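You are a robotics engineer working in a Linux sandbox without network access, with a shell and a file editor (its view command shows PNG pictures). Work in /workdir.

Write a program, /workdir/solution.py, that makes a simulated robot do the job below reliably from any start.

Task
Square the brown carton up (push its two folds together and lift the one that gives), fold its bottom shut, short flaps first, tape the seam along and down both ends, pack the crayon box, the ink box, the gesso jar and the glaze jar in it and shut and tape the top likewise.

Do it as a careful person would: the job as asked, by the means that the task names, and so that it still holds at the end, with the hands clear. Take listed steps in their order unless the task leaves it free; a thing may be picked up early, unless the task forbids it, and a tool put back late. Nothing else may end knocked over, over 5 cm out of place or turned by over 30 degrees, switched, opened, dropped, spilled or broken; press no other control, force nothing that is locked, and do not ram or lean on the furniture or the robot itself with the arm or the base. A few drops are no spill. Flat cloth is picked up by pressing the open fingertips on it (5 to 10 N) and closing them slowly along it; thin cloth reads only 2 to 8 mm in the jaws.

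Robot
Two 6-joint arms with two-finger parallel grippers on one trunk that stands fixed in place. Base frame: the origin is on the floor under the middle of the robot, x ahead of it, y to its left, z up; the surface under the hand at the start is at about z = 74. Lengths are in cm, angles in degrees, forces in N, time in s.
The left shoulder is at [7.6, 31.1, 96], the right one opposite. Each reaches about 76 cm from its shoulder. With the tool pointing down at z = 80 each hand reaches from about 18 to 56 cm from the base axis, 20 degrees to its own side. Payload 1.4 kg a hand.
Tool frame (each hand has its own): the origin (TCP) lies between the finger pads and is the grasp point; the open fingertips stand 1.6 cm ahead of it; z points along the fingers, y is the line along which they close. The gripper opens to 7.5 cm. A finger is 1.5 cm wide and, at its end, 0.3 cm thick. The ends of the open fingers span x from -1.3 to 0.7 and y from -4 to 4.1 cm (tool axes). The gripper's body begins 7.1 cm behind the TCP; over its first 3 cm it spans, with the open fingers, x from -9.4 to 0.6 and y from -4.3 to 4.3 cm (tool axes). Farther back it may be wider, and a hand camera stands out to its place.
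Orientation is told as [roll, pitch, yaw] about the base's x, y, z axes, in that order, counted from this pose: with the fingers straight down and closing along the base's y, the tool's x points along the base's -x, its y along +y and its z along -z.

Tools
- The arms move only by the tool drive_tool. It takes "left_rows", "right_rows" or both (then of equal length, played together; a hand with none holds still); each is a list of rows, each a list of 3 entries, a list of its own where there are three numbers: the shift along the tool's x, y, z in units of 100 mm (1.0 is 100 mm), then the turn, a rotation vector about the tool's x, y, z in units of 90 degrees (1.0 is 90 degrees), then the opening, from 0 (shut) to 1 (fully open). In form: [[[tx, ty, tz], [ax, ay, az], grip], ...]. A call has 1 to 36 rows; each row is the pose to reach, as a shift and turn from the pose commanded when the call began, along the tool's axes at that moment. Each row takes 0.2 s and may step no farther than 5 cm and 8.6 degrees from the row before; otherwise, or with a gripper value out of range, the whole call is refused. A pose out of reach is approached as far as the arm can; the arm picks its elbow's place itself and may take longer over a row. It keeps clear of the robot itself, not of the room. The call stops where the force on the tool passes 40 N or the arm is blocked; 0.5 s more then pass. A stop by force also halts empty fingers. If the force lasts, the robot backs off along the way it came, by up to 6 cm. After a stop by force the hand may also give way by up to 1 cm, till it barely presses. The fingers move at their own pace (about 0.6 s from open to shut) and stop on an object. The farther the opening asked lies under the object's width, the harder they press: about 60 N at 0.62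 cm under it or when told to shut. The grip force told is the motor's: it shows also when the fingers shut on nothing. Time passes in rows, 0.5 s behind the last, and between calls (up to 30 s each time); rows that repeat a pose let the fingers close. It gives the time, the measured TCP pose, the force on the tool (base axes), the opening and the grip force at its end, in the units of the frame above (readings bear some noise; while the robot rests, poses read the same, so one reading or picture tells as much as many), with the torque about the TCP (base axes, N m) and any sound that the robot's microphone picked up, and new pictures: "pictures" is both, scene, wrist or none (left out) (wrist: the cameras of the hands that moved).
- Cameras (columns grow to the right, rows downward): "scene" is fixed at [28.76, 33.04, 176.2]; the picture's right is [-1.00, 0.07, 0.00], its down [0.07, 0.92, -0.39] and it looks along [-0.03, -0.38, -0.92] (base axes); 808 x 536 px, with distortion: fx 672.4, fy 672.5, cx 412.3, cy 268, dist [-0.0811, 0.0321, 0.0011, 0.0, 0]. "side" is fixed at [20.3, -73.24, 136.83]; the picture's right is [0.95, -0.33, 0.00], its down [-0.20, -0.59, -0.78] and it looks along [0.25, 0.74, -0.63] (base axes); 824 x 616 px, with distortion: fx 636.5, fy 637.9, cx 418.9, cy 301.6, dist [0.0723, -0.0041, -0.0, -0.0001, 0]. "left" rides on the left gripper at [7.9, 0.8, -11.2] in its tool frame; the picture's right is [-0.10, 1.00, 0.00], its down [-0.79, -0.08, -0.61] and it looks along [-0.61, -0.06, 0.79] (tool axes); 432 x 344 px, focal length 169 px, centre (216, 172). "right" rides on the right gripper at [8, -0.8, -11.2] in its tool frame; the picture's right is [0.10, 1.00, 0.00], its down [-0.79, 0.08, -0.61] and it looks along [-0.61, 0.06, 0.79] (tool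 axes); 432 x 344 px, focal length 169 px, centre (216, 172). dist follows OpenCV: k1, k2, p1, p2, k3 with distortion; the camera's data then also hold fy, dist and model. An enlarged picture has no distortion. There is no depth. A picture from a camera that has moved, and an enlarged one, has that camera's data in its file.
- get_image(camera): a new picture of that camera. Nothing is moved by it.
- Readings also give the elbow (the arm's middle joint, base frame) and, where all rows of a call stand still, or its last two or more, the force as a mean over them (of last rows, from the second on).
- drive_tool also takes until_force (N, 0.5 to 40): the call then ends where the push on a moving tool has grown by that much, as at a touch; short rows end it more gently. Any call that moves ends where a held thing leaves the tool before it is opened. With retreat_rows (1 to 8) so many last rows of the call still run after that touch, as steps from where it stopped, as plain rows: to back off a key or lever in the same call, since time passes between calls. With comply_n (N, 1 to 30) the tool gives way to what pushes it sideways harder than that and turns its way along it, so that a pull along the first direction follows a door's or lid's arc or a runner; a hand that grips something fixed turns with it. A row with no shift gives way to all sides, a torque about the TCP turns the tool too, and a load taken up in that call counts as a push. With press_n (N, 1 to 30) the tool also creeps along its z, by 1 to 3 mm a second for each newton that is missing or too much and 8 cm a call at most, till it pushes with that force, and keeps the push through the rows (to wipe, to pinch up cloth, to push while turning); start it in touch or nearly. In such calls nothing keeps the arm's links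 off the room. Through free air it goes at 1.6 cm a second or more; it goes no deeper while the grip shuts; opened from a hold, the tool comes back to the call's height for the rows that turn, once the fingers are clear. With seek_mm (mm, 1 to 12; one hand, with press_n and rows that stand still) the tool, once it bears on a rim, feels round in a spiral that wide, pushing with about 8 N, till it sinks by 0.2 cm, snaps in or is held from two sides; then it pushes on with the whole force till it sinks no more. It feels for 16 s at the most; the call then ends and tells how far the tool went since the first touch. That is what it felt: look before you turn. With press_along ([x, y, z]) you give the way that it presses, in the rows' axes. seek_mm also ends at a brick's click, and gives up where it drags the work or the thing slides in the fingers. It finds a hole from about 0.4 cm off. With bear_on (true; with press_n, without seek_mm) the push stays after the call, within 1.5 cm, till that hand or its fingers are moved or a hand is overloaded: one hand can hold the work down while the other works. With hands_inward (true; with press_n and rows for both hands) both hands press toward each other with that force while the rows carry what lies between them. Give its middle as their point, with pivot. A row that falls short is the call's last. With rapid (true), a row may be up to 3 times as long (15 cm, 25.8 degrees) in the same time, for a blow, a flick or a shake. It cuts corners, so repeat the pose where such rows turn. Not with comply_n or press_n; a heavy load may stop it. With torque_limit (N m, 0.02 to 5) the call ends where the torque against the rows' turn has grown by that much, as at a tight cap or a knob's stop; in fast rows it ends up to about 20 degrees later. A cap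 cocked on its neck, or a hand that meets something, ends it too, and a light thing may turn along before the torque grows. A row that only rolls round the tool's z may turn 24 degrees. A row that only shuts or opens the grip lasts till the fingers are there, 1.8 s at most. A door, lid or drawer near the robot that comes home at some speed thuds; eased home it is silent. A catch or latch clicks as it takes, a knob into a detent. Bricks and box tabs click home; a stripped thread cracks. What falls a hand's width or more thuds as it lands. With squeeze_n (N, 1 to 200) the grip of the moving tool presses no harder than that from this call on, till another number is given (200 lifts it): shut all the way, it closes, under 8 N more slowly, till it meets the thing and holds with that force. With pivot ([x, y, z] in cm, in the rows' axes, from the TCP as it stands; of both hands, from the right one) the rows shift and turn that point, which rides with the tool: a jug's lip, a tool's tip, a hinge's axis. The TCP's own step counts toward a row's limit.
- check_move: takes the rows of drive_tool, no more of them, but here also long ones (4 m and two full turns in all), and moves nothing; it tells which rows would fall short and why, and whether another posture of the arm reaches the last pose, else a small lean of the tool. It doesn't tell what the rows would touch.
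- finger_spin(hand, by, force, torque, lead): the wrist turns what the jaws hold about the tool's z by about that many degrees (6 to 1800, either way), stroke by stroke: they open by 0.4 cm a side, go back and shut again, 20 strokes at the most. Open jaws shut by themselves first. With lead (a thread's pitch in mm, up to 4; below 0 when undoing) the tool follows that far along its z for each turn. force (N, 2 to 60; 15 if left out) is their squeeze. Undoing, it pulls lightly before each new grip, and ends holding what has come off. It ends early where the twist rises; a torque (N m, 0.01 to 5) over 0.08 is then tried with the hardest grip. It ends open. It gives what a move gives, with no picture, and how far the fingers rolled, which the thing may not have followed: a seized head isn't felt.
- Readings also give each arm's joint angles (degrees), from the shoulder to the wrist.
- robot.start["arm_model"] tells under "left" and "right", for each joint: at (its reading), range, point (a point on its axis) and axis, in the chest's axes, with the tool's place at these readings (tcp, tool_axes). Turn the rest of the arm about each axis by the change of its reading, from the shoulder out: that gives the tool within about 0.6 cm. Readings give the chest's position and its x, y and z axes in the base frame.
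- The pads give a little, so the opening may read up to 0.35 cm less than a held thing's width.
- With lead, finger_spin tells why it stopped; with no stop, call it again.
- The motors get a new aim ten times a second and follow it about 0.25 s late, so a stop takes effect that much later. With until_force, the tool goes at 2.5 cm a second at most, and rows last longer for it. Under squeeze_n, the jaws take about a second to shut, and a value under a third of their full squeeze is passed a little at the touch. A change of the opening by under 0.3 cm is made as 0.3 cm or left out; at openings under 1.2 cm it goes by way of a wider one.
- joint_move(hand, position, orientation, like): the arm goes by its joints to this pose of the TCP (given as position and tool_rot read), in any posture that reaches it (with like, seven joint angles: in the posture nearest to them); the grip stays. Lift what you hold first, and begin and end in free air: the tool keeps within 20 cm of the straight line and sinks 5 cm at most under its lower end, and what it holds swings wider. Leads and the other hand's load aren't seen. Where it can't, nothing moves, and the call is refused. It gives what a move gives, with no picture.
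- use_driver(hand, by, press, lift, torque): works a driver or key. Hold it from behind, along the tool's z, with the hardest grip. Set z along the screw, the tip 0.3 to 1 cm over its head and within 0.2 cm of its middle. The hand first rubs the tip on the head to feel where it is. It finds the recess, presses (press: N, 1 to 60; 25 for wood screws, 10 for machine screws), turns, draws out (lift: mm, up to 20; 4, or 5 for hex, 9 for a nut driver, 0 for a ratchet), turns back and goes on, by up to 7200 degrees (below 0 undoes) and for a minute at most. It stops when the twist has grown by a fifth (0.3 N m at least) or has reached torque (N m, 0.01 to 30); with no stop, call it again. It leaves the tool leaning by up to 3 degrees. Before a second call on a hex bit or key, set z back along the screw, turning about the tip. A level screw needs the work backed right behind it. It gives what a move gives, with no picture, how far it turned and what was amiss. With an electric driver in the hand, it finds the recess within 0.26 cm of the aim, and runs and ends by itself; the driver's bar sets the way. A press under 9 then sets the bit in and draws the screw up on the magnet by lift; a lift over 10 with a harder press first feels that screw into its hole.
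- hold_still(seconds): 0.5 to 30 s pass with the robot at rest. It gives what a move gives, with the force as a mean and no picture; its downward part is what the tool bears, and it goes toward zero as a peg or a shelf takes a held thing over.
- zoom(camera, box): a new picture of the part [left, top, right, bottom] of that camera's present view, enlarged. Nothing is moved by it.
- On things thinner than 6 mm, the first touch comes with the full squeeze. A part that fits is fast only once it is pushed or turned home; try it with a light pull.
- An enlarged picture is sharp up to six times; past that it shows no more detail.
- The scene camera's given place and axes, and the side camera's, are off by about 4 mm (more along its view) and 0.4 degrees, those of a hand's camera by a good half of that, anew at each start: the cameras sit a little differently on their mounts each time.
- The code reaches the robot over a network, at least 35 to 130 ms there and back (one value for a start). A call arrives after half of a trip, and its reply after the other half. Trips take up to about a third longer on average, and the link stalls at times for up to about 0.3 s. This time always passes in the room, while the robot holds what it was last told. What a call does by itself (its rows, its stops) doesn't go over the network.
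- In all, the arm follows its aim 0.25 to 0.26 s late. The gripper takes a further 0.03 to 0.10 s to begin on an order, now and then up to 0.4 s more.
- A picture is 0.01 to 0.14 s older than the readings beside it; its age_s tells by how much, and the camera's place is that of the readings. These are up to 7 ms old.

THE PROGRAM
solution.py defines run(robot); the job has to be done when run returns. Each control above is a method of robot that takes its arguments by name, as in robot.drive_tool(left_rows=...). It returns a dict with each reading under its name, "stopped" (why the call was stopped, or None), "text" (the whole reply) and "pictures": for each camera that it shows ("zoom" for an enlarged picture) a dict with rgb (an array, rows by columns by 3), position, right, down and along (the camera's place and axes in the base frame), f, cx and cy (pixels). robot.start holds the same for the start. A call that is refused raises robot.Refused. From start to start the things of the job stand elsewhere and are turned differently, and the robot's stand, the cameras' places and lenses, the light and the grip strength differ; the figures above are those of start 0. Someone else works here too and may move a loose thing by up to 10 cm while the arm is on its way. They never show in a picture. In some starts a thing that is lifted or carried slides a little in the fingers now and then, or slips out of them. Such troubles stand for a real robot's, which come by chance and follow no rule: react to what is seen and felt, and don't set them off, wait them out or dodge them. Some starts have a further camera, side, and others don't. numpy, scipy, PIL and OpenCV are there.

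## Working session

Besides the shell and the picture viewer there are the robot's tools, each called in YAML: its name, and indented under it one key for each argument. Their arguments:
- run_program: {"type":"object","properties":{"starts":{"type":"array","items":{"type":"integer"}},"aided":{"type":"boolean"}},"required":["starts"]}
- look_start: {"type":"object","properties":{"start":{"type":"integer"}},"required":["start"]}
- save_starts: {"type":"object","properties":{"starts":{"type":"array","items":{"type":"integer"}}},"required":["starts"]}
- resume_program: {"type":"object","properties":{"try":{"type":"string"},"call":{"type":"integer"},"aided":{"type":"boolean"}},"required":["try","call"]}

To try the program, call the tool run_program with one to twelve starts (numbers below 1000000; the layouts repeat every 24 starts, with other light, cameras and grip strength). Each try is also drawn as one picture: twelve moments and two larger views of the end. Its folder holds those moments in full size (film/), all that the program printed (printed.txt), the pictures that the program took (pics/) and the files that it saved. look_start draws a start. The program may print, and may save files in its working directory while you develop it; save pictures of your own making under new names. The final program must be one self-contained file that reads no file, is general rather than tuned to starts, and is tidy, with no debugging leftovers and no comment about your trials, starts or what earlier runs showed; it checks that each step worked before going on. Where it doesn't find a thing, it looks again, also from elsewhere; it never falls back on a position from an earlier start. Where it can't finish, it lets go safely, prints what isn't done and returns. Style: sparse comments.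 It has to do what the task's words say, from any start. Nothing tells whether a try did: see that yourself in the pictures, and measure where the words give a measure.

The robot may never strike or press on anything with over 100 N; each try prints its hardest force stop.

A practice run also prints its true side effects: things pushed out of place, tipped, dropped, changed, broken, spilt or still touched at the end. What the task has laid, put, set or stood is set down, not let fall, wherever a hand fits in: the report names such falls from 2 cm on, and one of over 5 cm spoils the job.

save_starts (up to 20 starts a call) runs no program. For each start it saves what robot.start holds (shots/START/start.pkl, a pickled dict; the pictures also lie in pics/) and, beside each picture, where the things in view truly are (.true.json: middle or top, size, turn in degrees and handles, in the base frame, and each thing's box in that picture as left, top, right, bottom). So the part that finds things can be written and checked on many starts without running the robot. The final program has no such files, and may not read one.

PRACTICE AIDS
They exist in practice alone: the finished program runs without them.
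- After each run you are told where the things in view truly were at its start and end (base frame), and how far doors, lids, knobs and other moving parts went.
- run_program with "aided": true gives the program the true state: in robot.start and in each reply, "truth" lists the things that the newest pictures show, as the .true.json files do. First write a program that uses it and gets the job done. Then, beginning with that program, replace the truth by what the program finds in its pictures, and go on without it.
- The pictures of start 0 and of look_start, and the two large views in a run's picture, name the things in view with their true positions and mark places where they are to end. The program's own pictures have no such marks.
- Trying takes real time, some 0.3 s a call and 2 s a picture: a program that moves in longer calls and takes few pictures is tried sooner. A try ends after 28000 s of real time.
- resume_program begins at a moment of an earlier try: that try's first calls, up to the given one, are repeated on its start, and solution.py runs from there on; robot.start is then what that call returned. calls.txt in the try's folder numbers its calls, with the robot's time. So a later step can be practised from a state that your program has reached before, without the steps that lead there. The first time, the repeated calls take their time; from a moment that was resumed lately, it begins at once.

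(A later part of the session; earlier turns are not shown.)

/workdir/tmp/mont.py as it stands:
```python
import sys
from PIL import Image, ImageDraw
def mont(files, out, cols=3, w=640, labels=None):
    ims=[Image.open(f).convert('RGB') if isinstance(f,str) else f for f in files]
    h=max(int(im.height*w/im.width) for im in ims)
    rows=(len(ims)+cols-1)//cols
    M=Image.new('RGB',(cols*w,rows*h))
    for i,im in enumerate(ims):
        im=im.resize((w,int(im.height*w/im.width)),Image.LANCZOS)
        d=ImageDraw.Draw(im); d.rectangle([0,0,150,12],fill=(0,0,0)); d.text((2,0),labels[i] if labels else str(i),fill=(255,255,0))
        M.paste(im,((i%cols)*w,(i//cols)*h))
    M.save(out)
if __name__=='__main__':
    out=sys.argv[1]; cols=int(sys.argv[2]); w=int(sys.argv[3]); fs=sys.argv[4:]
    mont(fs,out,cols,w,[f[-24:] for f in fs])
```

```bash
cd /workdir; ls; ls dev runs; cat dev/kin.py; cat dev/bot.py; cat dev/mk.py
```

```text
__pycache__
dev
pics
runs
shots
solution.py
start0
tmp
dev:
bot.py
cam.py
e1.py
e2.py
e3.py
kin.py
mk.py
off.py

runs:
003_start0
004_start3
005_start15
006_start15
007_start15
008_start15
009_start15
010_start15
011_start15
012_start15
013_start15
import numpy as np
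from scipy.spatial.transform import Rotation as Rot

DOWN = np.diag([-1.0, 1.0, -1.0])
EX, EY, EZ = np.eye(3)


def unit(v):
    v = np.asarray(v, float)
    return v / np.linalg.norm(v)


def rot(axis, deg):
    return Rot.from_rotvec(unit(axis) * np.radians(deg)).as_matrix()


def pose(p=(0, 0, 0), R=np.eye(3)):
    T = np.eye(4)
    T[:3, :3], T[:3, 3] = R, p
    return T


def inv(T):
    return pose(-T[:3, :3].T @ T[:3, 3], T[:3, :3].T)


def at(T, p):
    return np.asarray(p, float) @ T[:3, :3].T + T[:3, 3]


def turn_between(A, B):
    return np.degrees(Rot.from_matrix(A[:3, :3].T @ B[:3, :3]).magnitude())


def blend(A, B, s):
    w = Rot.from_matrix(A[:3, :3].T @ B[:3, :3]).as_rotvec()
    return pose(A[:3, 3] * (1 - s) + B[:3, 3] * s, A[:3, :3] @ Rot.from_rotvec(w * s).as_matrix())


def axes(z, x):
    z = unit(z)
    x = unit(x - z * np.dot(x, z))
    return np.column_stack([x, np.cross(z, x), z])


def wrap(a):
    return (a + 180.0) % 360.0 - 180.0


class Chain:
    """Joint angles: base turn, shoulder, elbow, wrist pitch, wrist swing, roll."""
    UPPER, FORE, BEND, WRIST, HAND, OFFSET = 26.4, 25.22, 13.76, 7.39, 16.64, 4.39
    LOW = np.array([-148.0, -88, 2, -88, 2, -118])
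    HIGH = np.array([173.0, 118, 175, 88, 178, 118])

    def __init__(self, side):
        self.sign = 1.0 if side == 'right' else -1.0
        self.base = np.array([6.0, -30.0 * self.sign, 96.0])

    def frames(self, q):
        s = self.sign
        A = rot(EZ, s * q[0])
        lean = lambda a: A @ np.array([np.sin(np.radians(a)), 0, np.cos(np.radians(a))])
        shoulder = self.base + 2.0 * A[:, 0]
        elbow = shoulder + self.UPPER * lean(q[1])
        wrist = elbow + self.FORE * lean(q[1] + q[2] - self.BEND)
        pitch = q[1] + q[2] + q[3]
        swing = wrist + self.WRIST * lean(pitch)
        R = A @ rot(EY, pitch) @ rot(EX, s * (q[4] - 90)) @ rot(EZ, s * q[5])
        return shoulder, elbow, wrist, swing, pose(swing + R @ [self.OFFSET, 0, self.HAND], R)

    def fk(self, q):
        return self.frames(q)[-1]

    def ik(self, T):
        s, R = self.sign, T[:3, :3]
        v = T[:3, 3] - R @ [self.OFFSET, 0, self.HAND] - self.base
        turn = np.degrees(np.arctan2(v[1], v[0]))
        M = rot(EZ, -turn) @ R
        swing = -np.degrees(np.arcsin(np.clip(M[1, 2], -1, 1)))
        pitch = 110 + wrap(np.degrees(np.arctan2(M[0, 2], M[2, 2])) - 110)
        roll = np.degrees(np.arctan2(M[1, 0], M[1, 1]))
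        r = np.hypot(v[0], v[1]) - 2.0 - self.WRIST * np.sin(np.radians(pitch))
        h = v[2] - self.WRIST * np.cos(np.radians(pitch))
        d = np.hypot(r, h)
        c = (d * d - self.UPPER ** 2 - self.FORE ** 2) / (2 * self.UPPER * self.FORE)
        knee = np.arccos(np.clip(c, -1, 1))
        shoulder = np.degrees(np.arctan2(r, h) - np.arctan2(self.FORE * np.sin(knee), self.UPPER + self.FORE * np.cos(knee)))
        elbow = np.degrees(knee) + self.BEND - 100 * max(c - 1, 0)
        return np.array([s * turn, shoulder, elbow, pitch - shoulder - elbow, 90 + s * swing, s * roll])

    def margin(self, q):
        low = self.LOW.copy()
        low[2] = self.BEND + 12
        return float(np.minimum(q - low, self.HIGH - q).min())

    def jacobian(self, q):
        """Tool motion (cm, radians) per radian of each joint."""
        T = self.fk(q)
        J = np.zeros((6, 6))
        for i in range(6):
            U = self.fk(q + np.eye(6)[i] * 0.01)
            J[:3, i] = U[:3, 3] - T[:3, 3]
            J[3:, i] = Rot.from_matrix(U[:3, :3] @ T[:3, :3].T).as_rotvec()
        return J / np.radians(0.01)

    STIFF = np.array([350.0, 350, 350, 13.5, 13.5, 10])

    def pushing(self, T, force, point=(0, 0, 1.0)):
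        """The command under which the soft arm stands at T while it pushes with that force at a point of the tool."""
        q = self.ik(T)
        load = np.r_[force, np.cross(T[:3, :3] @ point, force)] * [1, 1, 1, 1, 1, 1] / 100
        return self.fk(q + np.degrees(self.jacobian(q).T @ load / self.STIFF))
import pickle
SIDES = ('left', 'right')


class Bot:
    def __init__(self, robot):
        self.robot = robot
        self.chain = {s: Chain(s) for s in SIDES}
        self.log = []
        self.mem = {}
        self.base = 0
        self.take(robot.start)
        self.cmd = {s: self.tcp(s) for s in SIDES}
        self.grip = {s: min(1.0, self.now[s + '_grip_width'] / 7.5) for s in SIDES}

    def take(self, r, tag=''):
        if 'left_position' in r:
            self.now = r
        if 'truth' in r:
            self.truth = getattr(self, 'truth', {})
            self.truth.update({t['name'].replace('brown carton ', ''): t for t in r['truth']})
            self.fresh = [t['name'].replace('brown carton ', '') for t in r['truth']]
        self.log.append(dict({k: v for k, v in r.items() if k != 'pictures'}, tag=tag, grip=dict(getattr(self, 'grip', {})), mem={k: (v.tolist() if hasattr(v, 'tolist') else v) for k, v in self.mem.items()}, cmd={s: T.copy() for s, T in getattr(self, 'cmd', {}).items()}))
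        return r

    def save(self):
        pickle.dump(self.log, open('log.pkl', 'wb'))

    def tcp(self, s):
        R = Rot.from_euler('xyz', self.now[s + '_tool_rot'], degrees=True).as_matrix() @ DOWN
        return pose(self.now[s + '_position'], R)

    def joints(self, s):
        return np.delete(np.array(self.now[s + '_joint angles'], float), 2)

    def force(self, s):
        return np.array(self.now.get(s + '_mean force', self.now[s + '_contact_force']))

    def play(self, left=None, right=None, **kw):
        plan = {s: [p if isinstance(p, tuple) else (p, None) for p in v] for s, v in (('left', left), ('right', right)) if v}
        n = max(len(v) for v in plan.values())
        for v in plan.values():
            v += [v[-1]] * (n - len(v))
        pics = kw.pop('pictures', 'none')
        for i in range(0, n, 36):
            args = {}
            for s, v in plan.items():
                rows = []
                for T, g in v[i:i + 36]:
                    self.grip[s] = self.grip[s] if g is None else g
                    D = inv(self.cmd[s]) @ T
                    rows.append([(D[:3, 3] / 10).tolist(), (Rot.from_matrix(D[:3, :3]).as_rotvec() / (np.pi / 2)).tolist(), float(self.grip[s])])
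                args[s + '_rows'] = rows
            r = self.robot.drive_tool(pictures=pics if i + 36 >= n else 'none', **args, **kw)
            for s, v in plan.items():
                self.cmd[s] = v[i:i + 36][-1][0].copy()
            self.take(r)
            short = [l for l in r['text'].split('\n') if 'out of reach' in l]
            if r['stopped'] or short:
                print('STOPPED', self.base + len(self.log) - 1, (r['stopped'] or '')[:75], short)
                for s in plan:
                    self.cmd[s] = self.tcp(s)
                self.log[-1]['cmd'] = {s: T.copy() for s, T in self.cmd.items()}
                break
        return r

    def line(self, A, B, cm=3.0, deg=7.0):
        n = int(np.ceil(max(np.linalg.norm(B[:3, 3] - A[:3, 3]) / cm, turn_between(A, B) / deg, 1e-3)))
        return [blend(A, B, (i + 1) / n) for i in range(n)]

    def route(self, s, poses, cm=3.0, deg=7.0):
        out, A = [], self.cmd[s]
        for B in poses:
            out += self.line(A, B, cm, deg)
            A = B
        return out

    def swing(self, s, B, A=None, cm=3.5, deg=7.0):
        c = self.chain[s]
        A = self.cmd[s] if A is None else A
        qa, qb = c.ik(A), c.ik(B)
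        if c.margin(qb) < 0:
            print('MARGIN', s, np.round(qb))
        for n in range(1, 200):
            P = [A] + [c.fk(qa + (qb - qa) * (i + 1) / n) for i in range(n)]
            if all(np.linalg.norm(a[:3, 3] - b[:3, 3]) < cm and turn_between(a, b) < deg for a, b in zip(P, P[1:])):
                return P[1:]

    def move(self, s, *poses, cm=3.0, deg=7.0, **kw):
        for T in poses:
            q = self.chain[s].ik(T)
            if self.chain[s].margin(q) < 0:
                print('MARGIN', s, np.round(q))
        return self.play(**{s: self.route(s, poses, cm, deg)}, **kw)

    def go(self, s, T, **kw):
        return self.play(**{s: self.swing(s, T)}, **kw)

    def jaws(self, s, g, rows=1, **kw):
        return self.play(**{s: [(self.cmd[s], g)] * rows}, **kw)

    def pic(self, cam):
        return self.take(self.robot.get_image(camera=cam))['pictures'][cam]

    def zoom(self, cam, box):
        return self.take(self.robot.zoom(camera=cam, box=[int(b) for b in box]))['pictures']['zoom']

    def wait(self, t):
        return self.take(self.robot.hold_still(seconds=t))

    def show(self, tag='', sides=SIDES):
        out = f'#{self.base + len(self.log) - 1} t={self.now["time"]} {tag}'
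        for s in sides:
            d = self.tcp(s)[:3, 3] - self.cmd[s][:3, 3]
            out += f' | {s[0]} {np.round(self.tcp(s)[:3, 3], 1)} d{np.round(d, 2)} {turn_between(self.tcp(s), self.cmd[s]):.1f} F{np.round(self.force(s), 1)} w{self.now[s + "_grip_width"]}'
        print(out)

    def folds(self):
        T = self.truth
        g = lambda n: ('%4.0f' % T[n]['now'] + (' ' if n in self.fresh else '?')) if n in T else '  -- '
        c = T.get('brown carton')
        print('   walls', g('left wall'), g('right wall'), g('back wall'), ' bot LRFB', *[g(k + ' bottom flap') for k in ('left', 'right', 'front', 'back')],
              ' top', *[g(k + ' top flap') for k in ('left', 'right', 'front', 'back')], c and (c['centre'], c['yaw'], c['tilt'], 'brown carton' in self.fresh))


def tool(p, yaw=0.0, pitch=0.0, roll=0.0):
    """pitch > 0 points the fingers forward (along the yaw heading); roll > 0 points them to the left."""
    return pose(p, rot(EZ, yaw) @ rot(EY, -pitch) @ rot(EX, roll) @ DOWN)


def moved(T, d):
    T = T.copy()
    T[:3, 3] += d
    return T
#!/usr/bin/env python3
"""mk.py exp.py [try call]: builds solution.py from the dev library and an experiment."""
import sys,os,pickle,py_compile,numpy as np
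os.chdir('/workdir')
src=''.join(open(f'dev/{f}.py').read()+'\n' for f in ('kin','bot','cam','extra') if os.path.exists(f'dev/{f}.py'))+open(sys.argv[1]).read()
init='None'; base=0; parent=None
if len(sys.argv)>2:
    t,call=sys.argv[2],int(sys.argv[3]); base=call; parent=t
    while True:
        L=pickle.load(open(t+'/log.pkl','rb'))
        b0=L[0].get('base',10 if t[5:8] in('007','008','009') else 0)
        if call>b0 or not L[0].get('parent'): break
        t=L[0]['parent']
    e=L[call-b0]
    init=repr(dict(cmd={s:T.tolist() for s,T in e['cmd'].items()},grip=e.get('grip',dict(left=0,right=0)),mem=e.get('mem',{})))
src+=f'''

def run(robot):
    np.set_printoptions(suppress=True, precision=2, linewidth=200)
    from numpy import array
    b = Bot(robot)
    b.base = {base}
    b.log[0].update(base={base}, parent={parent!r})
    init = {init}
    if init:
        b.cmd = {{s: np.array(T) for s, T in init['cmd'].items()}}
        b.grip = init['grip']
        b.mem = init['mem']
    try:
        main(b)
    finally:
        b.save()
'''
open('solution.py','w').write(src); py_compile.compile('solution.py',doraise=True)
```

```bash
cd /workdir; cat dev/cam.py; cat dev/off.py; cat dev/e2.py; cat dev/e3.py; ls shots/15 shots/15/pics; cat shots/15/pics/*scene*.true.json
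```

```text
import cv2


class View:
    def __init__(self, pic):
        self.rgb = np.asarray(pic['rgb'])
        self.R = np.column_stack([unit(pic[k]) for k in ('right', 'down', 'along')])
        self.p = np.array(pic['position'], float)
        self.K = np.array([[pic['f'], 0, pic['cx']], [0, pic.get('fy', pic['f']), pic['cy']], [0, 0, 1.0]])
        self.dist = np.array(pic.get('dist', np.zeros(5)), float)

    def pixels(self, P):
        P = np.asarray(P, float)
        Q = (P.reshape(-1, 3) - self.p) @ self.R
        x, y = (Q[:, :2] / np.maximum(Q[:, 2:], 1e-3)).T
        k1, k2, p1, p2, k3 = self.dist
        r2 = np.minimum(x * x + y * y, 1.5)
        g = 1 + r2 * (k1 + r2 * (k2 + r2 * k3))
        u = x * g + 2 * p1 * x * y + p2 * (r2 + 2 * x * x)
        v = y * g + p1 * (r2 + 2 * y * y) + 2 * p2 * x * y
        return (np.column_stack([u, v]) * np.diag(self.K)[:2] + self.K[:2, 2] - 0.5).reshape(P.shape[:-1] + (2,))

    def rays(self, uv):
        uv = np.asarray(uv, float)
        n = cv2.undistortPoints(uv.reshape(-1, 1, 2) + 0.5, self.K, self.dist).reshape(-1, 2)
        return (np.column_stack([n, np.ones(len(n))]) @ self.R.T).reshape(uv.shape[:-1] + (3,))

    def on_level(self, uv, z):
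        d = self.rays(uv)
        return self.p + d * ((z - self.p[2]) / d[..., 2:])

    def plan(self, z, x0, x1, y0, y1, step=0.2):
        """The level z seen from above: rows run along x, columns along y."""
        X, Y = np.meshgrid(np.arange(x0, x1, step), np.arange(y0, y1, step), indexing='ij')
        uv = self.pixels(np.dstack([X, Y, np.full_like(X, z)])).astype(np.float32)
        return cv2.remap(self.rgb, uv[..., 0], uv[..., 1], cv2.INTER_LINEAR)
import json,pickle,glob,os,sys
from PIL import Image, ImageDraw
for f in ('kin','bot','cam'): exec(open(f'/workdir/dev/{f}.py').read())
sys.path.insert(0,'/workdir/tmp')
from mont import mont
np.set_printoptions(suppress=True, precision=2, linewidth=200)
def load(png):
    p=json.load(open(png[:-4]+'.json')); p['rgb']=np.array(Image.open(png).convert('RGB')); return View(p)
def grid(img,x0,y0,step,every=5):
    im=Image.fromarray(img); d=ImageDraw.Draw(im)
    for x in range(int(np.ceil(x0/every))*every,int(x0+img.shape[0]*step),every):
        r=(x-x0)/step; d.line([0,r,im.width,r],fill=(255,255,0)); d.text((2,r),f'x{x}',fill=(255,0,255))
    for y in range(int(np.ceil(y0/every))*every,int(y0+img.shape[1]*step),every):
        c=(y-y0)/step; d.line([c,0,c,im.height],fill=(255,255,0)); d.text((c+2,2),f'y{y}',fill=(255,0,255))
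    return im
def main(b):
    b.pic('scene')
    for i in range(3):
        b.move('right', moved(b.cmd['right'],[-0.7,-3,1.5]), cm=0.5); b.show('out',['right']); b.folds()
    b.move('right', moved(b.cmd['right'],[-5,-3,6])); b.folds()
    b.move('left', moved(b.cmd['left'],[-4,10,12])); b.folds()
    b.wait(10); b.folds()
    b.pic('scene'); b.pic('side')
    # views of the gripper
    b.go('left', tool([38,35,92],yaw=0,pitch=0))
    b.pic('side')
    b.go('left', tool([45,25,100],yaw=0,pitch=90))
    b.pic('scene'); b.pic('side')
    b.jaws('left',1,4)
    b.pic('scene'); b.pic('side')
def main(b):
    G=pose([37,-42.7,76.9]); H=tool([3.5,0,-0.5],pitch=20)
    b.pic('right')
    for h in (0.3,0.6,1,1.5,2,3,4,5,6):
        T=moved(G@H,[0,0,h])
        r=b.play(right=[T,T,T]); b.show(f'h={h}',['right'])
        g=b.truth['red tape gun']; print('   ',g['centre'],g['tilt'],g['yaw'],g['handles'],g['foot_top_z'],b.now['right_torque'],b.now['right_grasp_force'])
        if r['stopped']: break
    b.pic('right'); b.zoom('scene',[30,250,230,480])
shots/15:
pics
start.pkl

shots/15/pics:
000_left.json
000_left.png
000_left.true.json
000_right.json
000_right.png
000_right.true.json
000_scene.json
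000_scene.png
000_scene.true.json
000_side.json
000_side.png
000_side.true.json
{"time_s": 0.0, "things": [{"name": "brown carton", "centre": [44.0, -3.5, 74.2], "size": [22.0, 10.1, 0.4], "yaw": -90.0, "tilt": 0, "foot_top_z": [74.0, 74.3]}, {"name": "crayon box", "centre": [43.5, 17.5, 75.2], "size": [10.5, 5.0, 2.4], "yaw": -87.0, "tilt": 0, "foot_top_z": [74.0, 76.4], "box": [426, 328, 490, 365]}, {"name": "brown carton inside", "top": [39.5, -3.5, 82.3], "size": [20.8, 14.8], "yaw": -90.0}, {"name": "ink box", "centre": [55.8, 24.6, 75.8], "size": [9.5, 4.5, 3.6], "yaw": -10.0, "tilt": 0, "foot_top_z": [74.0, 77.6], "box": [488, 385, 522, 446]}, {"name": "gesso jar", "centre": [31.4, 11.0, 76.0], "size": [5.0, 5.0, 4.0], "yaw": -83.0, "tilt": 0, "foot_top_z": [74.0, 78.0], "box": [402, 265, 430, 296]}, {"name": "glaze jar", "centre": [34.5, 22.0, 76.0], "size": [5.0, 5.0, 4.0], "yaw": -90.0, "tilt": 0, "foot_top_z": [74.0, 78.0], "box": [464, 278, 494, 309]}, {"name": "brown carton left bottom flap", "centre": [35.3, -0.5, 74.8], "handles": [[32.0, -3.1, 74.9]], "moves": "turns", "axis": [0.0, -1.0, 0.03], "pivot": [39.3, -0.5, 74.8], "now": 0.0, "shut_open": [90.0, 0.0], "box": [309, 283, 398, 333]}, {"name": "brown carton front bottom flap", "centre": [34.9, -3.5, 74.2], "handles": [[31.6, 0.1, 74.2]], "moves": "turns", "axis": [0.0, 1.0, 0.0], "pivot": [38.9, -3.5, 74.2], "now": 0.0, "shut_open": [90.0, 0.0], "box": [307, 282, 395, 332]}, {"name": "brown carton back bottom flap", "centre": [34.9, -19.5, 75.1], "handles": [[31.6, -23.1, 75.1]], "moves": "turns", "axis": [0.0, -1.0, 0.0], "pivot": [38.9, -19.5, 75.1], "now": 0.0, "shut_open": [90.0, 0.0], "box": [188, 287, 308, 338]}, {"name": "brown carton left wall", "centre": [44.0, -0.5, 74.8], "moves": "turns",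 "axis": [-1.0, 0.0, 0.0], "pivot": [44.0, -8.5, 74.9], "now": 2.0, "shut_open": [90.0, 0.0], "box": [309, 327, 403, 387]}, {"name": "brown carton back wall", "centre": [44.0, -19.5, 75.1], "moves": "turns", "axis": [-1.0, 0.0, 0.0], "pivot": [44.0, -30.5, 74.9], "now": 178.0, "shut_open": [90.0, 0.0], "box": [183, 329, 311, 398]}, {"name": "brown carton left top flap", "centre": [52.7, -0.5, 74.8], "handles": [[56.0, -0.5, 74.8]], "moves": "turns", "axis": [0.0, 1.0, -0.03], "pivot": [48.7, -0.5, 74.8], "now": 0.0, "shut_open": [90.0, 0.0], "box": [312, 380, 404, 435]}, {"name": "brown carton front top flap", "centre": [53.1, -3.5, 74.2], "handles": [[56.4, -3.5, 74.2]], "moves": "turns", "axis": [0.0, -1.0, 0.0], "pivot": [49.1, -3.5, 74.2], "now": 0.0, "shut_open": [90.0, 0.0], "box": [298, 389, 404, 438]}, {"name": "brown carton back top flap", "centre": [53.1, -19.5, 75.1], "handles": [[56.4, -19.5, 75.1]], "moves": "turns", "axis": [0.0, 1.0, 0.0], "pivot": [49.1, -19.5, 75.1], "now": 0.0, "shut_open": [90.0, 0.0], "box": [184, 388, 310, 446]}, {"name": "leaflet", "centre": [69.1, -11.5, 87.3], "size": [42.0, 19.3, 26.5], "yaw": -90.0, "tilt": 0, "foot_top_z": [74.0, 100.5], "box": [114, 440, 428, 553]}]}
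```

View /workdir/start0/pics/000_scene.png

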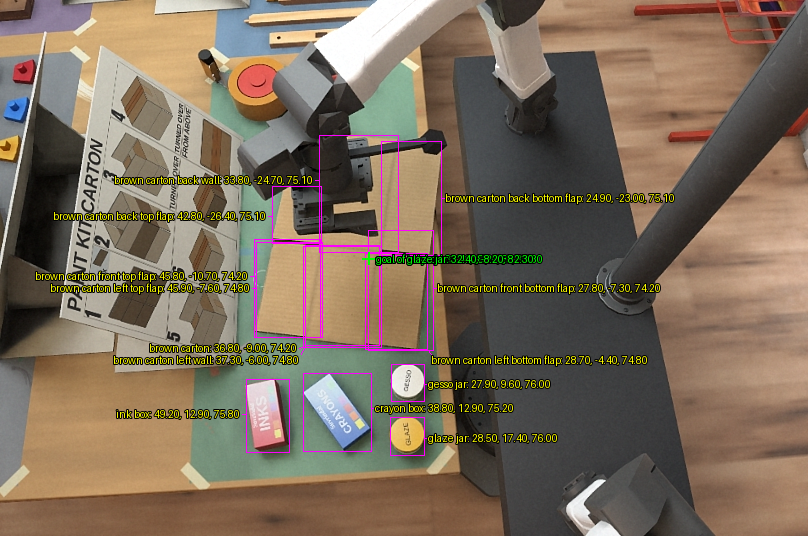

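View /workdir/start0/pics/000_side.png

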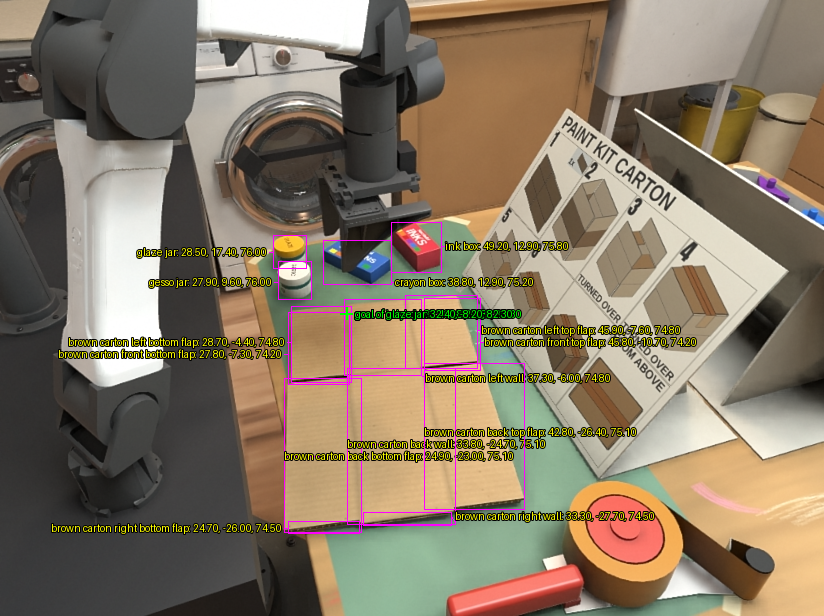

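```bash
cd /workdir; ls runs/013_start15 runs/013_start15/pics runs/011_start15/pics; cat runs/013_start15/calls.txt | tail -30; tail -30 runs/011_start15/calls.txt; cat runs/013_start15/printed.txt | tail -20
```

```text
runs/011_start15/pics:
053_scene.json
053_scene.png
062_scene.json
062_scene.png
063_side.json
063_side.png
065_side.json
065_side.png
067_scene.json
067_scene.png
068_side.json
068_side.png
070_scene.json
070_scene.png
071_side.json
071_side.png

runs/013_start15:
calls.txt
film
film.png
log.pkl
pics
printed.txt
solution.py

runs/013_start15/pics:
018_right.json
018_right.png
018_scene.json
018_scene.png
019_right.json
019_right.png
030_right.json
030_right.png
031_zoom.json
031_zoom.png
1 3.4 s drive_tool
2 4.8 s drive_tool
3 4.8 s zoom
4 6.6 s drive_tool
5 6.6 s zoom
6 9.8 s drive_tool
7 11.5 s drive_tool
8 11.6 s zoom
9 13.3 s drive_tool
10 13.4 s zoom
11 16.6 s drive_tool
12 17.7 s drive_tool
13 19.5 s drive_tool
14 21.4 s drive_tool
15 21.5 s get_image
16 22.7 s drive_tool
17 23.8 s drive_tool
18 25.0 s drive_tool
19 26.1 s drive_tool
20 27.3 s drive_tool
21 28.4 s drive_tool
22 29.6 s drive_tool
23 30.7 s drive_tool
24 31.9 s drive_tool
25 31.9 s get_image
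26 32.0 s zoom
24 42.3 s drive_tool
25 44.7 s drive_tool
26 47.1 s drive_tool
27 48.8 s drive_tool
28 48.9 s get_image
29 49.9 s drive_tool
30 52.2 s drive_tool
31 54.6 s drive_tool
32 57.0 s drive_tool
33 59.3 s drive_tool
34 61.7 s drive_tool
35 67.2 s hold_still
36 87.8 s hold_still
37 87.8 s get_image
38 89.8 s drive_tool
39 91.8 s drive_tool
40 93.7 s drive_tool
41 94.9 s drive_tool
42 96.6 s drive_tool
43 107.2 s hold_still
44 107.2 s get_image
45 107.2 s get_image
46 109.0 s drive_tool
47 109.1 s get_image
48 112.5 s drive_tool
49 112.5 s get_image
50 112.6 s get_image
51 114.5 s drive_tool
52 114.6 s get_image
53 114.6 s get_image
#16 t=22.7 h=0.3 | r [ 40.5 -42.7  76.6] d[ 0.   -0.01 -0.12] 0.4 F[ 0.2 -0.1 -2.6] w2.16
    [46.3, -40.9, 77.0] 0 -1.0 [[36.9, -42.5, 77.0]] [74.0, 79.9] [-0.15, 0.01, 0.05] 59.2
#17 t=23.8 h=0.6 | r [ 40.2 -42.7  76.8] d[-0.25 -0.02 -0.2 ] 0.7 F[ 0.8 -0.2 -3.4] w2.16
    [46.0, -40.8, 77.1] 1 -1.0 [[36.6, -42.4, 77.2]] [74.0, 80.2] [-0.11, 0.09, 0.02] 58.9
#18 t=25.0 h=1 | r [ 39.9 -42.6  77.1] d[-0.56  0.06 -0.29] 1.5 F[ 0.1 -0.4 -4. ] w2.16
    [45.7, -40.8, 77.3] 2 -1.0 [[36.3, -42.4, 77.6]] [74.0, 80.6] [-0.1, 0.22, 0.04] 59.1
#19 t=26.1 h=1.5 | r [ 39.6 -42.6  77.5] d[-0.91  0.12 -0.39] 2.3 F[ 0.6  0.1 -5. ] w2.16
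    [45.3, -40.7, 77.6] 2 -1.0 [[36.0, -42.3, 78.0]] [74.0, 81.2] [-0.04, 0.34, -0.01] 58.8
#20 t=27.3 h=2 | r [ 39.6 -42.6  77.9] d[-0.92  0.07 -0.52] 2.4 F[ 0.1  0.  -4.9] w2.16
    [45.3, -40.7, 78.0] 3 -1.0 [[36.0, -42.3, 78.4]] [74.4, 81.6] [-0.09, 0.32, -0.04] 58.8
#21 t=28.4 h=3 | r [ 39.5 -42.6  78.9] d[-0.96  0.09 -0.48] 2.4 F[ 0.1 -0.1 -5. ] w2.16
    [45.3, -40.7, 79.0] 3 -1.0 [[35.9, -42.3, 79.4]] [75.4, 82.6] [-0.07, 0.3, -0.01] 58.7
#22 t=29.6 h=4 | r [ 39.5 -42.6  80. ] d[-1.01  0.1  -0.45] 2.4 F[ 0.5  0.5 -4.8] w2.16
    [45.2, -40.7, 80.0] 3 -1.0 [[35.9, -42.3, 80.4]] [76.4, 83.6] [-0.06, 0.31, -0.03] 58.5
#23 t=30.7 h=5 | r [ 39.5 -42.6  80.9] d[-0.99  0.14 -0.47] 2.4 F[-0.1  0.  -4.5] w2.16
    [45.2, -40.8, 81.0] 3 -1.0 [[35.9, -42.3, 81.4]] [77.4, 84.6] [-0.11, 0.36, 0.03] 58.5
#24 t=31.9 h=6 | r [ 39.5 -42.5  81.9] d[-0.98  0.16 -0.48] 2.4 F[ 0.4 -0.2 -4.7] w2.16
    [45.2, -40.8, 82.0] 3 -1.0 [[35.9, -42.3, 82.4]] [78.4, 85.6] [-0.08, 0.29, 0.01] 58.6
```

```bash
cd /workdir; ls tmp runs/012_start15/pics runs/003_start0/pics runs/004_start3/pics runs/005_start15/pics; python3 tmp/mont.py tmp/m.png 2 800 runs/012_start15/pics/*zoom.png runs/013_start15/pics/031_zoom.png
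```

```text
runs/003_start0/pics:
000_left.json
000_left.png
000_right.json
000_right.png
000_scene.json
000_scene.png
000_side.json
000_side.png
001_zoom.json
001_zoom.png
002_zoom.json
002_zoom.png
003_zoom.json
003_zoom.png
004_right.json
004_right.png
004_scene.json
004_scene.png

runs/004_start3/pics:
000_left.json
000_left.png
000_right.json
000_right.png
000_scene.json
000_scene.png
000_side.json
000_side.png
003_right.json
003_right.png
004_zoom.json
004_zoom.png
007_right.json
007_right.png
008_zoom.json
008_zoom.png
010_right.json
010_right.png
011_zoom.json
011_zoom.png
013_scene.json
013_scene.png
014_side.json
014_side.png

runs/005_start15/pics:
000_left.json
000_left.png
000_right.json
000_right.png
000_scene.json
000_scene.png
000_side.json
000_side.png
001_zoom.json
001_zoom.png
002_zoom.json
002_zoom.png
005_right.json
005_right.png
006_zoom.json
006_zoom.png
009_right.json
009_right.png
010_zoom.json
010_zoom.png
013_right.json
013_right.png
014_zoom.json
014_zoom.png

runs/012_start15/pics:
000_left.json
000_left.png
000_right.json
000_right.png
000_scene.json
000_scene.png
000_side.json
000_side.png
003_zoom.json
003_zoom.png
006_zoom.json
006_zoom.png
009_zoom.json
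009_zoom.png
012_zoom.json
012_zoom.png
017_right.json
017_right.png
017_scene.json
017_scene.png
019_right.json
019_right.png
019_scene.json
019_scene.png
020_side.json
020_side.png

tmp:
m1.png
m2.png
m3.png
mont.py
t_kin.py
```

View /workdir/tmp/m.png

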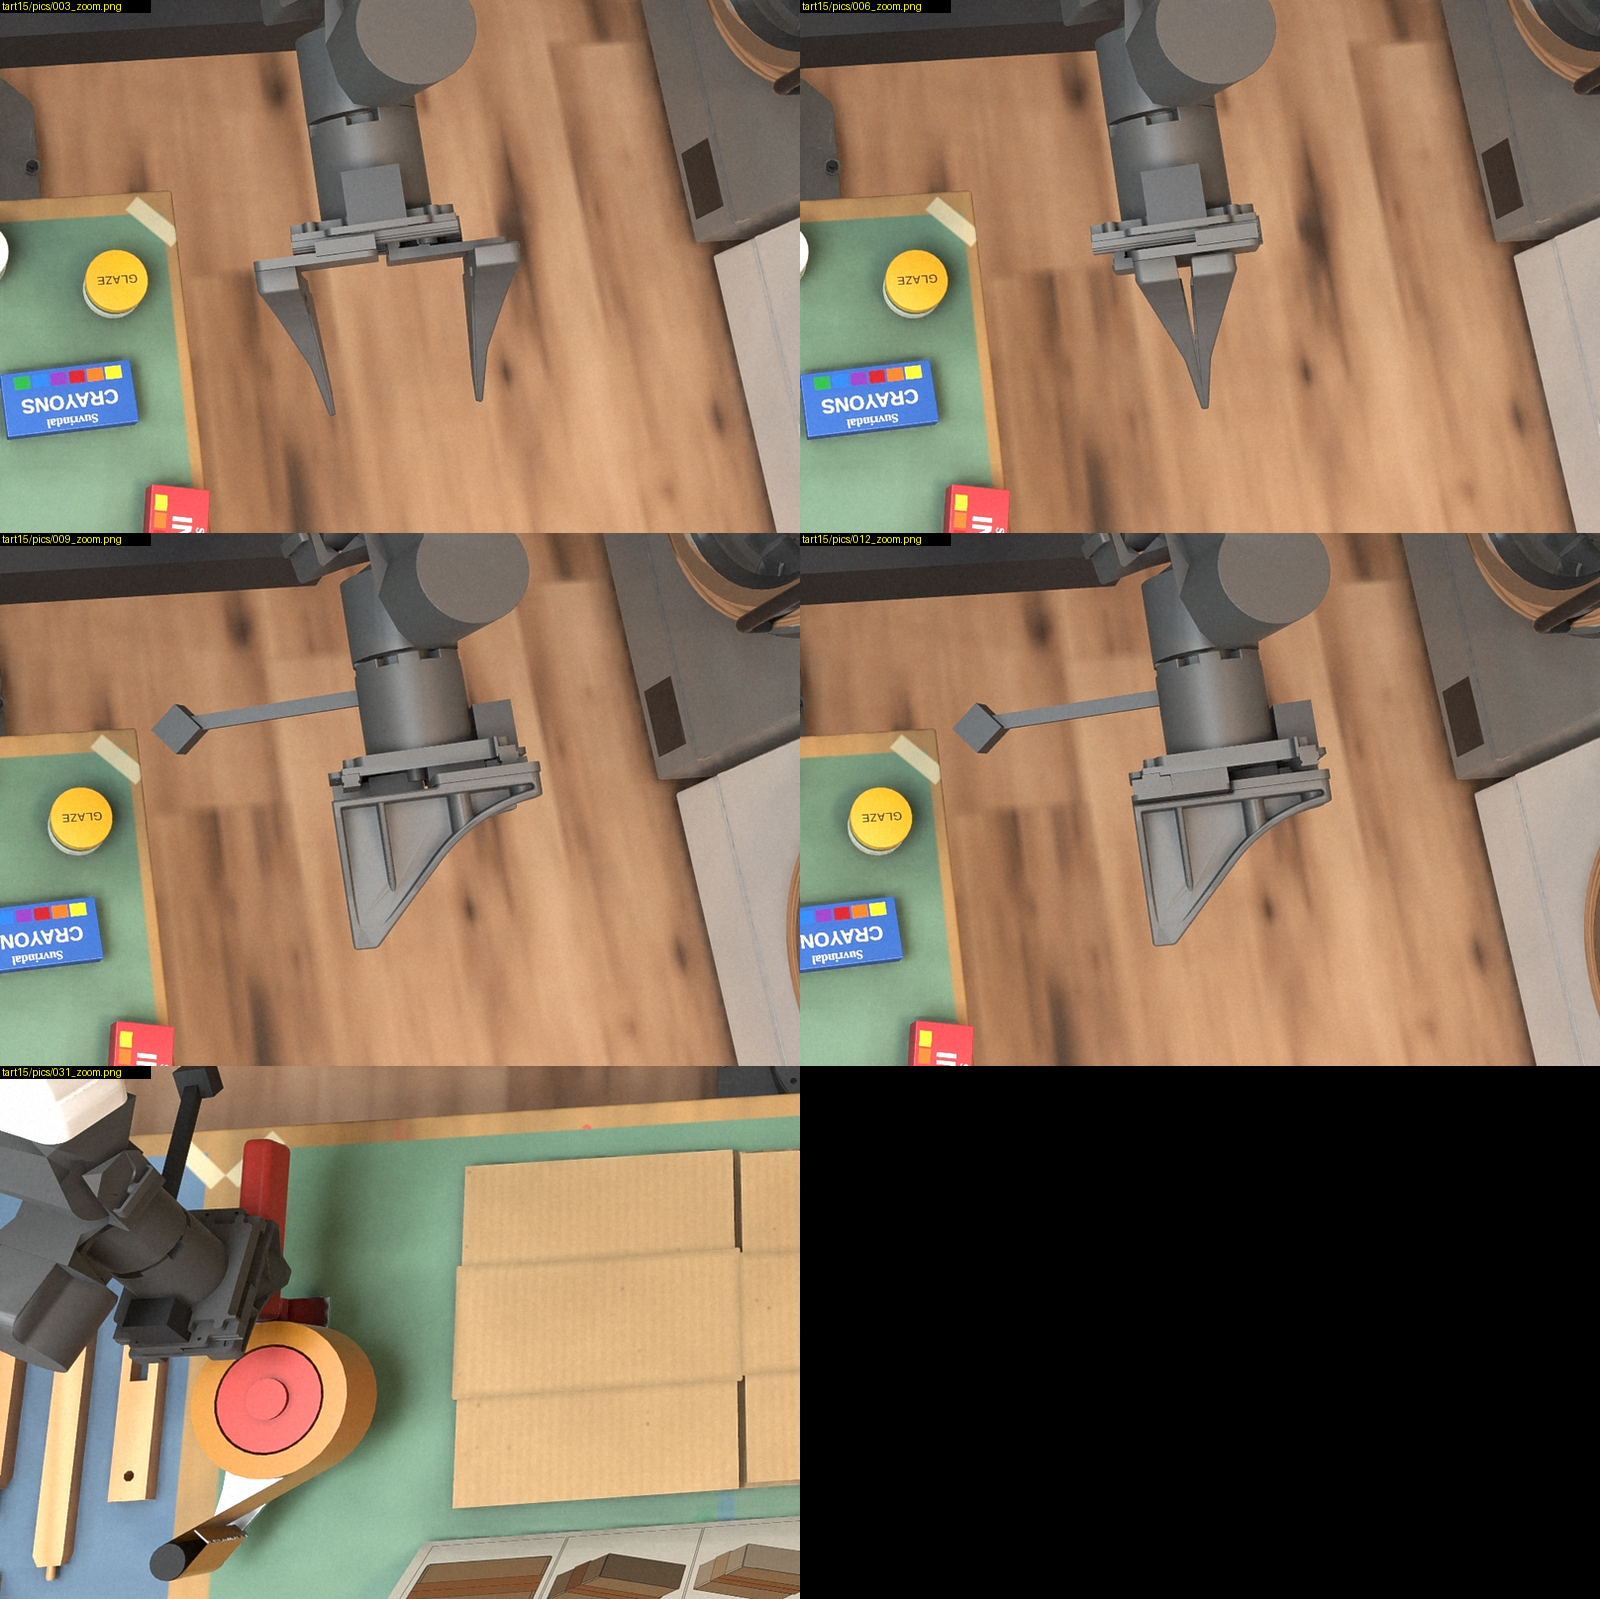

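```bash
cd /workdir; python3 tmp/mont.py tmp/m.png 3 600 runs/005_start15/pics/*zoom.png runs/003_start0/pics/00[123]_zoom.png runs/004_start3/pics/008_zoom.png
```

```text
(no output)
```

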